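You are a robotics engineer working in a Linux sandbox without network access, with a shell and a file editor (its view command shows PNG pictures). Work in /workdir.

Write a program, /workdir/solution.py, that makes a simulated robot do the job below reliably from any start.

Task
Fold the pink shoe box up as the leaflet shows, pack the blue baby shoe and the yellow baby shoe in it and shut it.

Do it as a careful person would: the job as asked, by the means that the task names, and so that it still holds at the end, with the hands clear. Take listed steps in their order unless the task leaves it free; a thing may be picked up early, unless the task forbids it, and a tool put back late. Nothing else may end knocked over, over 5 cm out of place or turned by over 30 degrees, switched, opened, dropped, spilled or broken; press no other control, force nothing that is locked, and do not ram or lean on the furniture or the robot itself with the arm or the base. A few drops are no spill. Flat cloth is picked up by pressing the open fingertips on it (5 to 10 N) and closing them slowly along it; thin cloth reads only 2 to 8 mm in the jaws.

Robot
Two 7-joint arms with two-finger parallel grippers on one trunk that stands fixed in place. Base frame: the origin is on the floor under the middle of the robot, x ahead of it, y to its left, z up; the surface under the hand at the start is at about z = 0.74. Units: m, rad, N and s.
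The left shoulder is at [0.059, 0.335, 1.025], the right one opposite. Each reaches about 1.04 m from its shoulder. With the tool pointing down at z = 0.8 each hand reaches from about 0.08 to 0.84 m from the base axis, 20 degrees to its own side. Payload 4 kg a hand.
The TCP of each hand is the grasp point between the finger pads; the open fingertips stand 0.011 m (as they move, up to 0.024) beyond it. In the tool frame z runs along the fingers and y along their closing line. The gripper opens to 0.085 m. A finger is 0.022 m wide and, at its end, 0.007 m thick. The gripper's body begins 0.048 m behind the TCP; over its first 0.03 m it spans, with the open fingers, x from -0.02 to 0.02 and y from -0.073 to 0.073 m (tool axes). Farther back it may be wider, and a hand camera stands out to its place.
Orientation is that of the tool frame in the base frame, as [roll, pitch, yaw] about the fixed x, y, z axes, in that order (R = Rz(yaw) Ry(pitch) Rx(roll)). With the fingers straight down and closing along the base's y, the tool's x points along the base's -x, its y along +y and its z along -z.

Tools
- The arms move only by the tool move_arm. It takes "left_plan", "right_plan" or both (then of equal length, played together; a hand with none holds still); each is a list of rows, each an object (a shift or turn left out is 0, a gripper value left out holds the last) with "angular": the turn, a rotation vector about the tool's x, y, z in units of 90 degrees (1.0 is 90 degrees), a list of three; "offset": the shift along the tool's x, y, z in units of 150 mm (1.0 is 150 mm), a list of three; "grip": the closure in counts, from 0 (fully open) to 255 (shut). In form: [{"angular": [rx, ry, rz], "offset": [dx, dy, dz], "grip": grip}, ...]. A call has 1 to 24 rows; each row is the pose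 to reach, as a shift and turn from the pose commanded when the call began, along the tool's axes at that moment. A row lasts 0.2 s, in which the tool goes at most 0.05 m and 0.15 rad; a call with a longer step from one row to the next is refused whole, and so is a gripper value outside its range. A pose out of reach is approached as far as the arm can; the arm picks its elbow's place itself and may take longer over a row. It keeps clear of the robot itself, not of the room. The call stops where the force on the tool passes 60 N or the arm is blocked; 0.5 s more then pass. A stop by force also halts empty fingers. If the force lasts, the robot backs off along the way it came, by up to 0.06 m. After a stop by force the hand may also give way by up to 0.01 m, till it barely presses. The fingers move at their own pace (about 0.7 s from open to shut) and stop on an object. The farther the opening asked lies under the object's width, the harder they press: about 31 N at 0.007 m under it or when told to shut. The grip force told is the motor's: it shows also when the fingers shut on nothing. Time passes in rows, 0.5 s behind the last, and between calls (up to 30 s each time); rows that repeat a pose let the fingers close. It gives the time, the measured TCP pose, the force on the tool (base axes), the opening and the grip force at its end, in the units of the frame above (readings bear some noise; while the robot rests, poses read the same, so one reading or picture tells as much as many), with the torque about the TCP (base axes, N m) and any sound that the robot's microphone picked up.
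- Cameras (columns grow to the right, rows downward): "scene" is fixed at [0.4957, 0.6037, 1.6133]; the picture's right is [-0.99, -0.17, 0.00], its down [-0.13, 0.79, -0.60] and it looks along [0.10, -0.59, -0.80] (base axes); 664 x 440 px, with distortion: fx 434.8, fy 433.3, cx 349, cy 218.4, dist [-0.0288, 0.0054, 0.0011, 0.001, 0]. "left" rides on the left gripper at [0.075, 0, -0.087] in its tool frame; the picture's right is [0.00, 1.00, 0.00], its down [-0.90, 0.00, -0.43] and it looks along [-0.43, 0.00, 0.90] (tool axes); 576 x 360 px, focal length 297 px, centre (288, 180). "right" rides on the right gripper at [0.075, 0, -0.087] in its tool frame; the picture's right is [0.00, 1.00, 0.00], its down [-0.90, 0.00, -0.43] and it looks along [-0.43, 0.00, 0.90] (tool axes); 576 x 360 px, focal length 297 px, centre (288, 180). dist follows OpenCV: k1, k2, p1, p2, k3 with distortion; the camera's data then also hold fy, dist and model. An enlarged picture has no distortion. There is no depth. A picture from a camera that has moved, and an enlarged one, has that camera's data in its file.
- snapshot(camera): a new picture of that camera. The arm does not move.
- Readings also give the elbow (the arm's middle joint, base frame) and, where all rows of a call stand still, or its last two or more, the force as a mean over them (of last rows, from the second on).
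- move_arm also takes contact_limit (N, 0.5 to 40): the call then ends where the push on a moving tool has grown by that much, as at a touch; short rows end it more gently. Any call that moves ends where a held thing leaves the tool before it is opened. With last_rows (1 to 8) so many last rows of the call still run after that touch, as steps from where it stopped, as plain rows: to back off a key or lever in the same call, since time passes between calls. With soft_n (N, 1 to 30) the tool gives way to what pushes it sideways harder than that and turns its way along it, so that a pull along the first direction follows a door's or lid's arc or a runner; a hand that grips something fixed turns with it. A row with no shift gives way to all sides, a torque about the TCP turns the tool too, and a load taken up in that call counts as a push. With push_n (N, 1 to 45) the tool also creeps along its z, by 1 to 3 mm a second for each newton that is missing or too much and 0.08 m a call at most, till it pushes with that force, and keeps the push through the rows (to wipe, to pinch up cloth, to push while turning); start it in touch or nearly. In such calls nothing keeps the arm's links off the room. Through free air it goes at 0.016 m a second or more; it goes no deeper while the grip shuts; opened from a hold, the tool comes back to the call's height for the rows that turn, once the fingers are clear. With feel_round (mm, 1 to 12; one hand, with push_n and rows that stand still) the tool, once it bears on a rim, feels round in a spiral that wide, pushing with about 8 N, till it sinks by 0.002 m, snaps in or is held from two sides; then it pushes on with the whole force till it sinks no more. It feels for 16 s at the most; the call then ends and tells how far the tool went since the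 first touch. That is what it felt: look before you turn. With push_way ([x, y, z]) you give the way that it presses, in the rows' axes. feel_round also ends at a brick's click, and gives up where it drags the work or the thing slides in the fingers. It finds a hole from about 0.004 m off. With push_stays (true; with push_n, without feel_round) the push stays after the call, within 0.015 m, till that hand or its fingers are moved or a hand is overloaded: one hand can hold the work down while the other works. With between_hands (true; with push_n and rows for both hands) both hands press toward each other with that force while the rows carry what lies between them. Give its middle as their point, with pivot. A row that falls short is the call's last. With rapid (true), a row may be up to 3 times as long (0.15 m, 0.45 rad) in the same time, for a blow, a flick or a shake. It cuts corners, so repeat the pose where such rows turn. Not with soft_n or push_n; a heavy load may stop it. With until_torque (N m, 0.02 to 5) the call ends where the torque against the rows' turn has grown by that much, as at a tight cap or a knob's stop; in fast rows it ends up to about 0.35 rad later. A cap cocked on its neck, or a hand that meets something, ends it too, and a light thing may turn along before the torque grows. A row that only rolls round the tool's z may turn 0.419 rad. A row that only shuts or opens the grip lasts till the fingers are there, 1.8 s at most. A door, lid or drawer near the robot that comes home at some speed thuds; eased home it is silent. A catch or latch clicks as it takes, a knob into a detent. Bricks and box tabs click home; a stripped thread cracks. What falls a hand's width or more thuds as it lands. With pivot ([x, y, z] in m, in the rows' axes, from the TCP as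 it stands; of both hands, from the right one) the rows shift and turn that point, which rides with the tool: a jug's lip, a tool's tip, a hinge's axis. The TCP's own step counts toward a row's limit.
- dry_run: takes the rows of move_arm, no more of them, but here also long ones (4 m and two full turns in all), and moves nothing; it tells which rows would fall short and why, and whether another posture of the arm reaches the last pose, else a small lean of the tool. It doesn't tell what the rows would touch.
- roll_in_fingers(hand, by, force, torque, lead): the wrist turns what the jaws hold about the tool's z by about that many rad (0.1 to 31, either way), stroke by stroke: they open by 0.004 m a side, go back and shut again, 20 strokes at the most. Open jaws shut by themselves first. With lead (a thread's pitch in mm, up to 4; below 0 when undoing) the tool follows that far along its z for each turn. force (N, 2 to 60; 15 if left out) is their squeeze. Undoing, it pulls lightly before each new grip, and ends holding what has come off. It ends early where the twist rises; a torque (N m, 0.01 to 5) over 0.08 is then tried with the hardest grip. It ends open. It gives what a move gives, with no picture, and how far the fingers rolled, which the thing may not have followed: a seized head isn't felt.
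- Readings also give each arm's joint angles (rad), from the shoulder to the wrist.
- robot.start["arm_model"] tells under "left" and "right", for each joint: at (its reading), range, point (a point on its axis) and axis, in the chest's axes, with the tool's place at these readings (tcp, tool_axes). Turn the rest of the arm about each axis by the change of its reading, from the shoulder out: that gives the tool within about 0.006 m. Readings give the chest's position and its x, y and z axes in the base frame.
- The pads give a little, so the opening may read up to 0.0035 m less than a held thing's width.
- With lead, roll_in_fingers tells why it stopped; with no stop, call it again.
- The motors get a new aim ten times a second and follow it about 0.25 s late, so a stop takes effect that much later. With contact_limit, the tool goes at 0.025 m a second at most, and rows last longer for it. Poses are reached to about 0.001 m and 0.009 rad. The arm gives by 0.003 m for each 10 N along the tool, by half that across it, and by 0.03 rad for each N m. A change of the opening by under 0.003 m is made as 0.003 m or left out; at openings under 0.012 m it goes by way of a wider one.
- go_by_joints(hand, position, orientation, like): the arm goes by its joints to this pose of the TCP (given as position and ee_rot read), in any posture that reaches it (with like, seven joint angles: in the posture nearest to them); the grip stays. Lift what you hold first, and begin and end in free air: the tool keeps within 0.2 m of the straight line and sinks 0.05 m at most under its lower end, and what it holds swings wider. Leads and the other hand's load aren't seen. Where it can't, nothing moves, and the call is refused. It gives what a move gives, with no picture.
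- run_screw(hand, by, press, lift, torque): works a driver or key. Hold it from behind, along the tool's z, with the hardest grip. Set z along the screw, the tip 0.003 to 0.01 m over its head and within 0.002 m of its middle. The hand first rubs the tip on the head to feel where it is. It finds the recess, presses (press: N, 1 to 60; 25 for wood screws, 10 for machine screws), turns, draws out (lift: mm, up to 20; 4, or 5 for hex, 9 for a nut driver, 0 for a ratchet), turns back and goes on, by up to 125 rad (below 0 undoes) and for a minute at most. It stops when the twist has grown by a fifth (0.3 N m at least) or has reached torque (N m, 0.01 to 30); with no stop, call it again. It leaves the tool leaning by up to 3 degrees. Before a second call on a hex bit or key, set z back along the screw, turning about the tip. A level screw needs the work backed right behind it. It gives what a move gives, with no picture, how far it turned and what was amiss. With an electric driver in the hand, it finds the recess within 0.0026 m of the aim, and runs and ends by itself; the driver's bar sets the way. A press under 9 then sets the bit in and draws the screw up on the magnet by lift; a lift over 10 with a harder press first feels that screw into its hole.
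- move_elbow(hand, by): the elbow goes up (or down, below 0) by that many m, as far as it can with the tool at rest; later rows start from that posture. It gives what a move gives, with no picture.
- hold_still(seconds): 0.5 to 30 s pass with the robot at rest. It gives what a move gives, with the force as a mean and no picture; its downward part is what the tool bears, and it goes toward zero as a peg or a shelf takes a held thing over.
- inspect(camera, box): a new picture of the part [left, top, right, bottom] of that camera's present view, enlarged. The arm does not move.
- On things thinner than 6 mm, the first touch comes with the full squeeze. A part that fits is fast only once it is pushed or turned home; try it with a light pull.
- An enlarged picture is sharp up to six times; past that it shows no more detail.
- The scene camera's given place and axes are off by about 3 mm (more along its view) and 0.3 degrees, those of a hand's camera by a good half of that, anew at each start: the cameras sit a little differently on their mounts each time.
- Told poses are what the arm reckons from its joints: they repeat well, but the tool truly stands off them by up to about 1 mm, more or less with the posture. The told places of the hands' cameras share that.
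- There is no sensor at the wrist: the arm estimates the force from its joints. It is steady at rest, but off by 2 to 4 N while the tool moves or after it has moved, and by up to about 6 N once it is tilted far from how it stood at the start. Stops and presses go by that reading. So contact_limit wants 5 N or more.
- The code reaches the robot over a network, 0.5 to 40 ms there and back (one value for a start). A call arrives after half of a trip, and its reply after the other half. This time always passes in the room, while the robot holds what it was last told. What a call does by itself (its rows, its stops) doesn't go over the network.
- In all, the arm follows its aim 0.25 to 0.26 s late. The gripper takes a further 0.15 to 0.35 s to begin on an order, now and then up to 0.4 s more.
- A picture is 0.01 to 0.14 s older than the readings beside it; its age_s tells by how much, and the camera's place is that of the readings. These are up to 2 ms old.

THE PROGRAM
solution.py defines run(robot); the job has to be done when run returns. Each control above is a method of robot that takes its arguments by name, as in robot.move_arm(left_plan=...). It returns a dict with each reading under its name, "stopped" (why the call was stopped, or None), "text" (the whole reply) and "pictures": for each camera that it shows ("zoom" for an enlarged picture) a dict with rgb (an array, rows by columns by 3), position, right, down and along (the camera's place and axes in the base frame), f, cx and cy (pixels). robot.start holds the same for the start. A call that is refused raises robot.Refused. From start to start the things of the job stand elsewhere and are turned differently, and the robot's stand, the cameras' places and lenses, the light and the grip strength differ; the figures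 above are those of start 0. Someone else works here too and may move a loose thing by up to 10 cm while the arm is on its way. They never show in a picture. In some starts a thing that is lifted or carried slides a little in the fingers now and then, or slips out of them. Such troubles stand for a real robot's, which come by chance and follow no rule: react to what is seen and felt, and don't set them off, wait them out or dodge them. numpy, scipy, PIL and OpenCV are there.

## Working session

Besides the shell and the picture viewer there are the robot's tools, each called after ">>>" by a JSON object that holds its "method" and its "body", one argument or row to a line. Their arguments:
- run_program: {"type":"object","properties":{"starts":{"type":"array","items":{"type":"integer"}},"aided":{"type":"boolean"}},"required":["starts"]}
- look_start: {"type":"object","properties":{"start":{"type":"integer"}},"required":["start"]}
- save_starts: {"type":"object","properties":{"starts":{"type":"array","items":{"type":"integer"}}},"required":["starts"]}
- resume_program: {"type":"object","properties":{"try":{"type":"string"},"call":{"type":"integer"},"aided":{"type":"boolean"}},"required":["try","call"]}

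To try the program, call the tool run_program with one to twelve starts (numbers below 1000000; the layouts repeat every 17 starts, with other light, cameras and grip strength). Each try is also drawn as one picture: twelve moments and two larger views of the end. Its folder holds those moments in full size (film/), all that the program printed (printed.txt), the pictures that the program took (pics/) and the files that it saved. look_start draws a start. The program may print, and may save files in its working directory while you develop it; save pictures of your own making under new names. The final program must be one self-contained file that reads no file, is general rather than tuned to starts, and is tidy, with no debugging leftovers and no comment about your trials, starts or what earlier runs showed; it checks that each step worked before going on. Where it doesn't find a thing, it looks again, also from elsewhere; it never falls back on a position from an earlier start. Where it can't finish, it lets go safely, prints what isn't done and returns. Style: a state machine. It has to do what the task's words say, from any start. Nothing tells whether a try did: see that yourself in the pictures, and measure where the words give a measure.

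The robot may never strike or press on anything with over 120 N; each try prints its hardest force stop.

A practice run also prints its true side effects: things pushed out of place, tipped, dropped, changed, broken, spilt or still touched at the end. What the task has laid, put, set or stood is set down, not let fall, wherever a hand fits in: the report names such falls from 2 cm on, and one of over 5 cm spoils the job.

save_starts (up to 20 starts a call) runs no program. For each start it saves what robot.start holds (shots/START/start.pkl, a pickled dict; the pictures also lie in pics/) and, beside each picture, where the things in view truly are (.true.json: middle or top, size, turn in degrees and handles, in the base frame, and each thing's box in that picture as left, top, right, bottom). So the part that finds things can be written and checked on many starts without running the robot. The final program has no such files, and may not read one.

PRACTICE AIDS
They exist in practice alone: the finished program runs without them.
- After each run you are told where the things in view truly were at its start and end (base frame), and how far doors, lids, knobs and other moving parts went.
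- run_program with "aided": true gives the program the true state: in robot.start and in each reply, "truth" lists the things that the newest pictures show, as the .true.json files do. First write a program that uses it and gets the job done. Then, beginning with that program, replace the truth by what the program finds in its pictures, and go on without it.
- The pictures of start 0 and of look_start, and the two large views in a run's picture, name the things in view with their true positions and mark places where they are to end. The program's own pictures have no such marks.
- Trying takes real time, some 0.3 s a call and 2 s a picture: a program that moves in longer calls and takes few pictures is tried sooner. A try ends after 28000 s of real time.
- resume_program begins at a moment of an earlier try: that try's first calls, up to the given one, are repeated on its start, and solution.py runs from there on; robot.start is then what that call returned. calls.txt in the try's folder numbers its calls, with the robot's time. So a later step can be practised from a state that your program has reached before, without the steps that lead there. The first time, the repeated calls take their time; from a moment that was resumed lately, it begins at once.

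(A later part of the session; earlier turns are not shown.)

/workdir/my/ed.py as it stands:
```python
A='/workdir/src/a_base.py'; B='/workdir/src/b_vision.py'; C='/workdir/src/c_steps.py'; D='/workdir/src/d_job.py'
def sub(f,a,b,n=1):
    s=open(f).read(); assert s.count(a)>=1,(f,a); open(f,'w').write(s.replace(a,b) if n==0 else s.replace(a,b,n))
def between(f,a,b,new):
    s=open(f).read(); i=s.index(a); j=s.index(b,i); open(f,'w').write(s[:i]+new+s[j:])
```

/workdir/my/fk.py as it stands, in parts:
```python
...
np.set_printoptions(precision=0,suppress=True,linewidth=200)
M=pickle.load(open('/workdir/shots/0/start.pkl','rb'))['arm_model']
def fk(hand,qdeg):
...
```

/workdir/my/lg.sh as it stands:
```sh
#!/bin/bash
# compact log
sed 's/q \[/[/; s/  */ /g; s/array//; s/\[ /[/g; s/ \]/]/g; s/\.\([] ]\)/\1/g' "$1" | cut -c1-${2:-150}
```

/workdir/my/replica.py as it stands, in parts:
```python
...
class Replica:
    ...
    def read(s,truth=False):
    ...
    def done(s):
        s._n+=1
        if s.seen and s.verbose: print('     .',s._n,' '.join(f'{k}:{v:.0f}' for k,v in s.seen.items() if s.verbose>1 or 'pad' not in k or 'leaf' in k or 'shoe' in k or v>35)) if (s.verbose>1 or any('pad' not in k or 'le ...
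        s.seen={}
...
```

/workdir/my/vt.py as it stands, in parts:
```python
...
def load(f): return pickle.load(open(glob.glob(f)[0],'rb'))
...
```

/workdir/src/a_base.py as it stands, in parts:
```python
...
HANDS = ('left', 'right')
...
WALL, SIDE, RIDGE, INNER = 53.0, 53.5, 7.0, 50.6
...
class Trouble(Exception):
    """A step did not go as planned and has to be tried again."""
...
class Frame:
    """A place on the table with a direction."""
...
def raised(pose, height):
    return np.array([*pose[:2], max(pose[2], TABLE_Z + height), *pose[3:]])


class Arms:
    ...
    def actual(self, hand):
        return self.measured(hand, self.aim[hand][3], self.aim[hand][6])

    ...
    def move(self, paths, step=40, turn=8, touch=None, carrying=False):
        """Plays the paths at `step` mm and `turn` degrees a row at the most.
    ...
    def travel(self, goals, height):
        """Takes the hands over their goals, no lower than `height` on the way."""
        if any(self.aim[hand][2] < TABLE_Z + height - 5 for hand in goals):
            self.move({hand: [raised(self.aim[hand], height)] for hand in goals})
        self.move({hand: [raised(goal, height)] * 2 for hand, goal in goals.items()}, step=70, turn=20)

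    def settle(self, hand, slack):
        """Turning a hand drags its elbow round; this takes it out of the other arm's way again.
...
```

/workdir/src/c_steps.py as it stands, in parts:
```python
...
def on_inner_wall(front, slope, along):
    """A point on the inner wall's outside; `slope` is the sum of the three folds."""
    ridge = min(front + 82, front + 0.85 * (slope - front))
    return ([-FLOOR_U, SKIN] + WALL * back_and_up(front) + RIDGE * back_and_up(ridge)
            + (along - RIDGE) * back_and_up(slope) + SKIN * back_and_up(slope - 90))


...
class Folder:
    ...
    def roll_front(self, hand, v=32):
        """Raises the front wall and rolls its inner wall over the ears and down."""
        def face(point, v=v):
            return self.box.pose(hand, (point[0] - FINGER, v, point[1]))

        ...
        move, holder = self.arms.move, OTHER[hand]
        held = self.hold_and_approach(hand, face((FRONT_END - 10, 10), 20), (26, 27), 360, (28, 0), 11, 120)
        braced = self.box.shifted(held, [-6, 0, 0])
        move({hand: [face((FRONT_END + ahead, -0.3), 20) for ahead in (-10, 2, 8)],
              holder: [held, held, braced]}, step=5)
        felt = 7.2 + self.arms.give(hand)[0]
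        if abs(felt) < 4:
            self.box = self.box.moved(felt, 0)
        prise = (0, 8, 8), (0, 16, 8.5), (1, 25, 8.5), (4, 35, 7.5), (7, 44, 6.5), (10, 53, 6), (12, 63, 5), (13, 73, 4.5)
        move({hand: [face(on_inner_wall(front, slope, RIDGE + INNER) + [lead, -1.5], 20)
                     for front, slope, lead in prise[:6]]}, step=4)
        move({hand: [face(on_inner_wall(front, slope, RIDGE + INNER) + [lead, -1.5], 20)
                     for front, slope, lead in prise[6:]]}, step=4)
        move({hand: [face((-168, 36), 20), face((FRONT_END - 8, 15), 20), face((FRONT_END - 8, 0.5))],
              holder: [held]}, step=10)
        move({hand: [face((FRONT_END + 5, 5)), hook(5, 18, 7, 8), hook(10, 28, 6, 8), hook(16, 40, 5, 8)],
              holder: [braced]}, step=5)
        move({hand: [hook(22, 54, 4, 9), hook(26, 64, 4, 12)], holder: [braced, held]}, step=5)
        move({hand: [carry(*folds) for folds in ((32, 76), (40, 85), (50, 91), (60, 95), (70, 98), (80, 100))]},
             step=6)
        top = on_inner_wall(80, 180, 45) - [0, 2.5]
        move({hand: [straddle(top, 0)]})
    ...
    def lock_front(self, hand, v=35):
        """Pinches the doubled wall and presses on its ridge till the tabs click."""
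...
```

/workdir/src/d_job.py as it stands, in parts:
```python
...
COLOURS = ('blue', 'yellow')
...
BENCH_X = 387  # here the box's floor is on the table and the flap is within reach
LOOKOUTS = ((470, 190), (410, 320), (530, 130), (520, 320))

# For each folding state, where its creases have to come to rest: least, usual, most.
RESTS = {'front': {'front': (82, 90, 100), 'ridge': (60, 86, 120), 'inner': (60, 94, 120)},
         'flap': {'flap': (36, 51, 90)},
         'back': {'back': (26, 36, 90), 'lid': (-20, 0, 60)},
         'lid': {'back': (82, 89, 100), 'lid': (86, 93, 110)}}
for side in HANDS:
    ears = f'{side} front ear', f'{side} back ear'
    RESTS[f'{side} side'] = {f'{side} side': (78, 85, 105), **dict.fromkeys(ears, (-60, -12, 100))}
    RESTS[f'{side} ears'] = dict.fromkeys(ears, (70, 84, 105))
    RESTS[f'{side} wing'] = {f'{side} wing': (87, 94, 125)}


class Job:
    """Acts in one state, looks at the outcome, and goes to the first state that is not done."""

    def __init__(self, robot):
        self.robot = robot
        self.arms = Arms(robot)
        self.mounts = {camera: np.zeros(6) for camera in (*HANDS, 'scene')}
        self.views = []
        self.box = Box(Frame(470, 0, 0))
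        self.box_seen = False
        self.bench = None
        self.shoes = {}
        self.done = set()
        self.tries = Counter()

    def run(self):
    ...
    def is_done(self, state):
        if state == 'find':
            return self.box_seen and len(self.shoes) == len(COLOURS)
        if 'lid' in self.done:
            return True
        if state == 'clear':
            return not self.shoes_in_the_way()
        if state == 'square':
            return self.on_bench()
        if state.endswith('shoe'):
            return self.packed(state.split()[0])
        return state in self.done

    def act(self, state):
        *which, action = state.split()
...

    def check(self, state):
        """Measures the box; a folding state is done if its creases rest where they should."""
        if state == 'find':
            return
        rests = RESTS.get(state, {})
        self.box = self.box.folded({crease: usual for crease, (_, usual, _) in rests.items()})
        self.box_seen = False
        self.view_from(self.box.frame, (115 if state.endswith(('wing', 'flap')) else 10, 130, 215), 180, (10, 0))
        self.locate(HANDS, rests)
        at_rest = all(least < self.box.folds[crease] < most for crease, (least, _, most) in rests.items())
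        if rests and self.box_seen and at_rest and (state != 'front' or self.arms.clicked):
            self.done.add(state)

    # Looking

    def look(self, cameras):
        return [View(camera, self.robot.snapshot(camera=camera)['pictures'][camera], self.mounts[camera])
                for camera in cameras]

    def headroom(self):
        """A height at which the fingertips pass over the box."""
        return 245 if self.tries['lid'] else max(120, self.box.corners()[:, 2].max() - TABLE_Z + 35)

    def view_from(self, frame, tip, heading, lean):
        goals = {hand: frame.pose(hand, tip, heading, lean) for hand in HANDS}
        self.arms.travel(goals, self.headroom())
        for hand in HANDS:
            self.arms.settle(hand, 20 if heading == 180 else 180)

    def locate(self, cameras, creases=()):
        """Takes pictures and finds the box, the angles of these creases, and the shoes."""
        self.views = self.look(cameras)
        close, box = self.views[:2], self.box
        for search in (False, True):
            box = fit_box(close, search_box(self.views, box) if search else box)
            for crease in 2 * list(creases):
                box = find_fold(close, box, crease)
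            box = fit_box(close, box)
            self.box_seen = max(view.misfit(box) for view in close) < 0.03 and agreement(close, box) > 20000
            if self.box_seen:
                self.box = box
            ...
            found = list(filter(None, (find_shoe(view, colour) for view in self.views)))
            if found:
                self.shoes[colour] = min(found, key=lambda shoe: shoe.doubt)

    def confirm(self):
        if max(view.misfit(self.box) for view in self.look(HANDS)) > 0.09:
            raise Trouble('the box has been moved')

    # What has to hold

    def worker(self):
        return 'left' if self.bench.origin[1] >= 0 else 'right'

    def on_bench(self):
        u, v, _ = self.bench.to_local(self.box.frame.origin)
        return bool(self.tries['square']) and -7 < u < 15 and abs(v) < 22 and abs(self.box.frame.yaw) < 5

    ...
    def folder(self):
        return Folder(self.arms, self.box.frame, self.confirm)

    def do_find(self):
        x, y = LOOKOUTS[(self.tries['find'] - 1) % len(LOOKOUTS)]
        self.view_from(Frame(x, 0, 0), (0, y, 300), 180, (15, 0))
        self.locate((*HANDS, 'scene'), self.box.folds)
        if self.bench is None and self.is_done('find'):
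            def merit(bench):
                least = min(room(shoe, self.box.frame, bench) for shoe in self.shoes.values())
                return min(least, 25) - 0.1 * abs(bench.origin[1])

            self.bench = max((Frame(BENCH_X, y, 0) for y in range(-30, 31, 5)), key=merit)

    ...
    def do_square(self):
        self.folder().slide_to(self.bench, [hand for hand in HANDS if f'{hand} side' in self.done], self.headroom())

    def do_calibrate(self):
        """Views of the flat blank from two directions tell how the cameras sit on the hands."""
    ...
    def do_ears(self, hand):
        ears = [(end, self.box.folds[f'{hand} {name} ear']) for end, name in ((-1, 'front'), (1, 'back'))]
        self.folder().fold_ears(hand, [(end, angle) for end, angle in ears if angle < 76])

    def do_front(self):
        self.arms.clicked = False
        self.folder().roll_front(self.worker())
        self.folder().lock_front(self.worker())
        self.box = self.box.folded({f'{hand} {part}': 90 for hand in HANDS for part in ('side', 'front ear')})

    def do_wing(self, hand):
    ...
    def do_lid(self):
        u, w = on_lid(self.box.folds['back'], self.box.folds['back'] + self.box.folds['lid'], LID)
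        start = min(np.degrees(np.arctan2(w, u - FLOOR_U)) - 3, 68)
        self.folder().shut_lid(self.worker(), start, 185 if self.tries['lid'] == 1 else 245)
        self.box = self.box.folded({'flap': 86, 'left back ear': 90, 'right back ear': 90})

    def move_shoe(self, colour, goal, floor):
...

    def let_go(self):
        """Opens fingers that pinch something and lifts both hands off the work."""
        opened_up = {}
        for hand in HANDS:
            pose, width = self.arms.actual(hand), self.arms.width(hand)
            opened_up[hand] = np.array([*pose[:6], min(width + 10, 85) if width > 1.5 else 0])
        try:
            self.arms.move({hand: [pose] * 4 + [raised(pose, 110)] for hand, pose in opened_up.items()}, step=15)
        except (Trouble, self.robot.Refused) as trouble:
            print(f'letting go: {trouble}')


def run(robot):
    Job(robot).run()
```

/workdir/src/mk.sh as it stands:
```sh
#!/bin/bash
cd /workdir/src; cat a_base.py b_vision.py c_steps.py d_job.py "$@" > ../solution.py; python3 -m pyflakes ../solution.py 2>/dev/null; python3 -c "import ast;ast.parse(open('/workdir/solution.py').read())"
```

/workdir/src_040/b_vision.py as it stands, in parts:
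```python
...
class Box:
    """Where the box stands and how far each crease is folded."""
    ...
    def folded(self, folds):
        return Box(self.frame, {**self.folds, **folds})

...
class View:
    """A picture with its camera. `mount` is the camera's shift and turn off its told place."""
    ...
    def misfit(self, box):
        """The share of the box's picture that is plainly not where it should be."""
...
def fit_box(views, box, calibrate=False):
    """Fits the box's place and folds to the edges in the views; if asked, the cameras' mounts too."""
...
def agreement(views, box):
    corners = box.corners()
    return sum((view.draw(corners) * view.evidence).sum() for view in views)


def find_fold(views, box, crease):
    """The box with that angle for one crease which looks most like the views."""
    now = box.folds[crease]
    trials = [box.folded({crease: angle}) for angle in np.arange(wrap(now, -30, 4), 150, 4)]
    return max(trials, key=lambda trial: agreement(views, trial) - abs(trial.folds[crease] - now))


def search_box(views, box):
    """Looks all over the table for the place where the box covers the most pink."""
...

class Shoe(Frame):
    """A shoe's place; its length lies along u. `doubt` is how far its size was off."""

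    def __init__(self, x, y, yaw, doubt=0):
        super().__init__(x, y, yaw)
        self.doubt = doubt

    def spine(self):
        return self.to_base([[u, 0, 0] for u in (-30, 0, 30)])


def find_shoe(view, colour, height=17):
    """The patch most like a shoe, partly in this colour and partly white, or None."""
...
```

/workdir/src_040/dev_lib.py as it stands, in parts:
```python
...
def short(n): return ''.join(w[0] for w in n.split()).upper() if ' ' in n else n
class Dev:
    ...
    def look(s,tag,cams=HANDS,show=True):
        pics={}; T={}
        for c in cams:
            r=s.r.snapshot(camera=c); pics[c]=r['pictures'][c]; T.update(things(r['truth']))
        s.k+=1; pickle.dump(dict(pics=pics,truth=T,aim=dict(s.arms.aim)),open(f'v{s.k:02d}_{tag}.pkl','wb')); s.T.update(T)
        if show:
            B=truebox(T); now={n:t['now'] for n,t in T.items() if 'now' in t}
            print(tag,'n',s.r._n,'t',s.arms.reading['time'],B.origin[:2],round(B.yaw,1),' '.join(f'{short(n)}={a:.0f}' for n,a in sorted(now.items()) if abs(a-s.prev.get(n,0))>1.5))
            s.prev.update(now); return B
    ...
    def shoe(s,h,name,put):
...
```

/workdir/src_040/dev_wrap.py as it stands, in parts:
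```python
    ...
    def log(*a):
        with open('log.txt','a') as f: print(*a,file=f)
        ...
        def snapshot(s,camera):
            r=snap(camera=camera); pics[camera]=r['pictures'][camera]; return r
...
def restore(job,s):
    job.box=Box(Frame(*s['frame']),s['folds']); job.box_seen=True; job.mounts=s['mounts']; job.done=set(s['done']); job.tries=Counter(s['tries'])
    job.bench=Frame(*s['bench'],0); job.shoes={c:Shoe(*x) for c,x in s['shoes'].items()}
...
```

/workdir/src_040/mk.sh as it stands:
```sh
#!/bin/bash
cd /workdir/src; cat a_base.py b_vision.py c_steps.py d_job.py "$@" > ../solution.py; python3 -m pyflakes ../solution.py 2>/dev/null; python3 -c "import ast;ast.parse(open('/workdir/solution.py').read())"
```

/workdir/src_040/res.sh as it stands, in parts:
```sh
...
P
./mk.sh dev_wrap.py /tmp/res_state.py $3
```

```bash
cd /workdir && python3 - <<'E'
exec(open('/workdir/my/ed.py').read())
between(C,"        prise = (0, 8, 8)","        move({hand: [face((-168, 36)","""        move({hand: [face(on_inner_wall(front, slope, RIDGE + INNER) + [lead, -1.5], 20) for front, slope, lead in (
            (0, 8, 8), (0, 16, 8.5), (1, 25, 8.5), (4, 35, 7.5), (7, 44, 6.5), (10, 53, 6), (12, 66, 5))]}, step=4)
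""")
sub(B,"""class Shoe(Frame):""",'''def refold(views, box, creases):
    for crease in 2 * list(creases):
        box = find_fold(views, box, crease)
    return box


def measure_box(views, guess, creases):
    return fit_box(views, refold(views, fit_box(views, guess), creases))


def is_seen(views, box):
    return max(view.misfit(box) for view in views) < 0.03 and agreement(views, box) > 20000


class Shoe(Frame):''')
between(D,"# For each folding state","class Job:",'''# For each folding state, where its creases have to come to rest: least, usual, most.
RESTS = {'front': {'front': (82, 90, 100), 'ridge': (60, 90, 120), 'inner': (60, 90, 120)},
         'flap': {'flap': (36, 51, 90)},
         'back': {'back': (26, 36, 90), 'lid': (-20, 0, 60)},
         'lid': {'back': (82, 89, 100), 'lid': (86, 93, 110), 'flap': (36, 86, 150)}}
for side in HANDS:
    ears = f'{side} front ear', f'{side} back ear'
    RESTS[f'{side} side'] = {f'{side} side': (78, 85, 105), **dict.fromkeys(ears, (-60, -12, 100))}
    RESTS[f'{side} ears'] = dict.fromkeys(ears, (70, 84, 115))
    RESTS[f'{side} wing'] = {f'{side} wing': (87, 94, 125)}
    RESTS['front'].update({f'{side} side': (78, 90, 105), ears[0]: (0, 90, 150)})
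    RESTS['lid'][ears[1]] = 0, 90, 150


''')
between(D,"    def check(self, state):","    def confirm(self):",'''    def check(self, state):
        if state != 'find':
            self.last_action, self.box_seen = state, False
            x, y, _ = self.box.frame.origin
            self.view_from(Frame(x, y, 0), (VIEW_U.get(state, 10), 130, 215), 180, (10, 0))
            self.locate(HANDS)

    def at_rest(self, state, box):
        return (all(least < box.folds[crease] < most for crease, (least, _, most) in RESTS[state].items())
                and (state != 'front' or self.arms.clicked))

    # Looking

    def look(self, cameras):
        return [View(camera, self.robot.snapshot(camera=camera)['pictures'][camera], self.mounts[camera])
                for camera in cameras]

    def headroom(self):
        """A height at which the fingertips pass over the box."""
        return 245 if self.tries['lid'] else 185 if self.tries['back'] else 125

    def view_from(self, frame, tip, heading, lean):
        goals = {hand: frame.pose(hand, tip, heading, lean) for hand in HANDS}
        self.arms.travel(goals, self.headroom())
        for hand in HANDS:
            self.arms.settle(hand, 20 if heading == 180 else 180)

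    def locate(self, cameras):
        """Takes pictures, finds the box and the shoes, and judges the last action by them."""
        self.views = self.look(cameras)
        self.box_seen = self.locate_box(search=False) or self.locate_box(search=True)
        for colour in COLOURS:
            found = list(filter(None, (find_shoe(view, colour) for view in self.views)))
            if found:
                self.shoes[colour] = min(found, key=lambda shoe: shoe.doubt)

    def locate_box(self, search):
        """Tries the shape that the last action should have left, then the shape before it."""
        close, state = self.views[:2], self.last_action
        hoped = {crease: usual for crease, (_, usual, _) in RESTS.get(state, {}).items()}
        shapes = [{**self.box.folds, **hoped}] + [{**dict.fromkeys(hoped, 0), **self.box.folds}] * bool(hoped)
        boxes = []
        for folds in shapes:
            guess = Box(self.box.frame, folds)
            box = measure_box(close, search_box(self.views, guess) if search else guess, folds if search else hoped)
            if is_seen(close, box):
                boxes.append(box)
                if hoped and self.at_rest(state, box):
                    self.box = box
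                    self.done.add(state)
                    return True
        self.box = max(boxes, key=lambda box: agreement(close, box), default=self.box)
        return bool(boxes)

''')
between(D,"    def confirm(self):","    # What has to hold",'''    def confirm(self):
        views = self.look(HANDS)
        if all(max(view.misfit(box) for view in views) > 0.09
               for box in (refold(views, self.box, creases) for creases in ((), self.box.folds))):
            raise Trouble('the box has been moved')

''')
sub(D,"""LOOKOUTS = (""","""VIEW_U = {'front': -40, 'left wing': 115, 'right wing': 115, 'flap': 115}  # where to look from
LOOKOUTS = (""")
sub(D,"""        self.box_seen = False
        self.bench = None""","""        self.box_seen = False
        self.last_action = None
        self.bench = None""")
sub(D,"""        return state in self.done

""","""        if state.endswith('ears') and 'front' not in self.done:
            return state in self.done and self.at_rest(state, self.box)
        return state in self.done

""")
sub(D,"self.locate((*HANDS, 'scene'), self.box.folds)","self.locate((*HANDS, 'scene'))")
sub(D,"""if f'{hand} side' in self.done], self.headroom())
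""","""if f'{hand} side' in self.done], self.headroom())
        self.box = Box(self.bench, self.box.folds)
""")
sub(D,"""        self.box = self.box.folded({f'{hand} {part}': 90 for hand in HANDS for part in ('side', 'front ear')})
""","")
sub(D,"""        self.box = self.box.folded({'flap': 86, 'left back ear': 90, 'right back ear': 90})
""","")
sub(D,"""        self.folder().roll_front(self.worker())
        self.folder().lock_front(self.worker())
""","""        folder = self.folder()
        folder.roll_front(self.worker())
        folder.lock_front(self.worker())
""")
between(D,"    def let_go(self):","def run(robot):",'''    def let_go(self):
        """Opens fingers that pinch something and lifts the hands off the work, the upper one first."""
        for hand in sorted(HANDS, key=lambda hand: -self.arms.actual(hand)[2]):
            width = self.arms.width(hand)
            pose = np.array([*self.arms.actual(hand)[:6], min(width + 10, 85) if width > 1.5 else 0])
            try:
                self.arms.move({hand: [pose] * 4 + [raised(pose, 125)]}, step=15)
            except (Trouble, self.robot.Refused) as trouble:
                print(f'letting go: {trouble}')


''')
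E
sed -n '/def do_square/,/def do_calibrate/p' src/d_job.py; grep -n "folded(" src/*.py | grep -v dev_; cat my/vt7.py | head -30
```

```text
    def do_square(self):
        self.folder().slide_to(self.bench, [hand for hand in HANDS if f'{hand} side' in self.done], self.headroom())
        self.box = Box(self.bench, self.box.folds)

    def do_calibrate(self):
src/b_vision.py:86:    def folded(self, folds):
src/b_vision.py:248:    trials = [box.folded({crease: angle}) for angle in np.arange(wrap(now, -30, 4), 150, 4)]
exec(open('/workdir/my/vt.py').read())
TF={}
for f in sorted(glob.glob('/workdir/runs/037*/v*.pkl'))+sorted(glob.glob('/workdir/runs/038*/v*.pkl')):
    d=load(f); TF=tfolds(d['truth'],TF)
    if 'hover' not in f: continue
    V=views(d,{}); b=Box(truebox(d['truth']),TF)
    def mis(dx,dy): return max(v.misfit(Box(Frame(*(b.frame.origin[:2]+[dx,dy]),b.frame.yaw),TF)) for v in V)
    print(f[-20:],np.array([mis(*s) for s in ((0,0),(3,0),(0,3),(8,0),(-8,0),(0,8),(0,-8),(20,0),(0,20))])*100)
```

```bash
cd /workdir && python3 - <<'E'
exec(open('/workdir/my/ed.py').read())
sub(D,"185 if self.tries['back'] else 125","195 if self.tries['back'] else 125")
sub(D,"if angle < 76])","if not 76 < angle < 110])")
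E
cat > my/jt.py <<'E'
"""offline Job with saved pictures"""
import sys,pickle,time,glob,re
for f in ('a_base','b_vision','c_steps','d_job','dev_wrap'): exec(open(f'/workdir/src/{f}.py').read())
START=pickle.load(open('/workdir/shots/0/start.pkl','rb'))
class Fake:
    start=START; Refused=KeyError
    def snapshot(s,camera): return dict(pictures={camera:s.pics[camera]})
def states(run):
    out=[]
    for l in open(f'/workdir/runs/{run}/log.txt'):
        m=re.match(r'STATE (.*) v (\d+) n (\d+)',l)
        if m: out.append((m[1],int(m[2]),int(m[3])))
    return out
def replay(run,i):
    S=states(run); st,v,n=S[i]; r=Fake(); job=Job(r)
    restore(job,pickle.load(open(f'/workdir/runs/{run}/state{S[i-1][2]}.pkl','rb')))
    d=pickle.load(open(f'/workdir/runs/{run}/v{v:02d}.pkl','rb')); r.pics=d['pics']; job.mounts=d['state']['mounts']
    job.last_action=st; return job,r,st
def line(job): 
    b=job.box; return f"seen {job.box_seen} {b.frame.origin[:2]} {b.frame.yaw:.1f} "+' '.join(f'{short(n)}={a:.0f}' for n,a in b.folds.items())
E
cat > /tmp/t.py <<'E'
exec(open('/workdir/my/jt.py').read())
for s in (40,41,42,43,45,46):
    run=f'040_start{s}'; i=[x[0] for x in states(run)].index('front')
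    job,r,st=replay(run,i); job.arms.clicked=s==42; t=time.process_time(); job.locate(HANDS)
    print(s,st in job.done,line(job),round(time.process_time()-t,1))
E
python3 /tmp/t.py
```

```text
40 False seen True [386.6  -1.7] 0.1 LS=83 LFE=84 LBE=84 RS=83 RFE=83 RBE=84 front=-2 ridge=-26 inner=58 3.7
41 False seen True [393.1  34.9] -1.7 LS=83 LFE=85 LBE=83 RS=84 RFE=84 RBE=82 front=13 ridge=-14 inner=90 3.8
42 True seen True [389.2 -21. ] 0.9 LS=90 LFE=90 LBE=84 RS=90 RFE=90 RBE=84 front=90 ridge=86 inner=89 1.9
43 False seen True [443.1  -3.5] -4.5 front=43 ridge=-5 inner=-5 LS=83 LFE=84 RS=82 RFE=85 LBE=83 RBE=83 11.6
45 False seen True [392.2 -14.2] 1.6 LS=83 LFE=84 LBE=84 RS=86 RFE=73 RBE=83 front=9 ridge=-10 inner=86 3.6
46 False seen True [396.9 -11.6] 2.0 front=-0 ridge=0 inner=0 LS=83 LFE=84 RS=86 RFE=68 LBE=82 RBE=83 3.6
```

```bash
cd /workdir && python3 - <<'E'
exec(open('/workdir/my/ed.py').read())
between(D,"    def locate_box(self, search):","    def confirm(self):",'''    def locate_box(self, search):
        """Tries the shape that the last action should have left, then the shape before it."""
        close, state = self.views[:2], self.last_action
        hoped = {crease: usual for crease, (_, usual, _) in RESTS.get(state, {}).items()}
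        shapes = [{**self.box.folds, **hoped}] + [{**dict.fromkeys(hoped, 0), **self.box.folds}] * bool(hoped)
        seen = False
        for guess in [Box(self.box.frame, folds) for folds in shapes]:
            box = measure_box(close, search_box(self.views, guess) if search else guess, guess.folds if search else hoped)
            if is_seen(close, box):
                self.box, seen = box, True
                if hoped and self.at_rest(state, box):
                    self.done.add(state)
                    break
        return seen

''')
E
cat > /tmp/t.py <<'E'
exec(open('/workdir/my/jt.py').read())
for s in (40,41,42,43,45,46):
    run=f'040_start{s}'; i=[x[0] for x in states(run)].index('front')
    job,r,st=replay(run,i); job.arms.clicked=s==42; t=time.process_time(); job.locate(HANDS)
    print(s,st in job.done,line(job),round(time.process_time()-t,1))
    v=states(run)[i][1]+1+(s in (43,))
    r.pics=pickle.load(open(f'/workdir/runs/{run}/v{v:02d}.pkl','rb'))['pics']
    V=job.look(HANDS); b=refold(V,job.box,job.box.folds)
    print('   ',[round(x.misfit(job.box),3) for x in V],[round(x.misfit(b),3) for x in V])
E
python3 /tmp/t.py
```

```text
40 False seen True [386.4  -1.8] 0.1 front=-4 ridge=8 inner=-0 LS=83 LFE=85 RS=83 RFE=83 LBE=84 RBE=84 3.7
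    [np.float64(0.0), np.float64(0.031)] [np.float64(0.0), np.float64(0.008)]
41 False seen True [393.1  34.9] -1.7 front=14 ridge=16 inner=0 LS=83 LFE=85 RS=84 RFE=83 LBE=83 RBE=83 3.8
    [np.float64(0.128), np.float64(0.029)] [np.float64(0.003), np.float64(0.004)]
42 True seen True [389.2 -21. ] 0.9 LS=90 LFE=90 LBE=84 RS=90 RFE=90 RBE=84 front=90 ridge=86 inner=89 1.9
    [np.float64(0.0), np.float64(0.0)] [np.float64(0.0), np.float64(0.0)]
43 False seen True [443.1  -3.5] -4.5 front=43 ridge=-5 inner=-5 LS=83 LFE=84 RS=82 RFE=85 LBE=83 RBE=83 11.3
    [np.float64(0.0), np.float64(0.0)] [np.float64(0.0), np.float64(0.0)]
45 False seen True [391.9 -14.2] 1.6 front=10 ridge=0 inner=0 LS=83 LFE=85 RS=86 RFE=73 LBE=83 RBE=82 3.5
    [np.float64(0.009), np.float64(0.049)] [np.float64(0.003), np.float64(0.009)]
46 False seen True [396.9 -11.6] 2.0 front=-0 ridge=0 inner=0 LS=83 LFE=84 RS=86 RFE=68 LBE=82 RBE=83 3.5
    [np.float64(0.002), np.float64(0.006)] [np.float64(0.004), np.float64(0.0)]
```

```bash
cd /workdir && src/mk.sh dev_wrap.py
```

```text
(no output)
```

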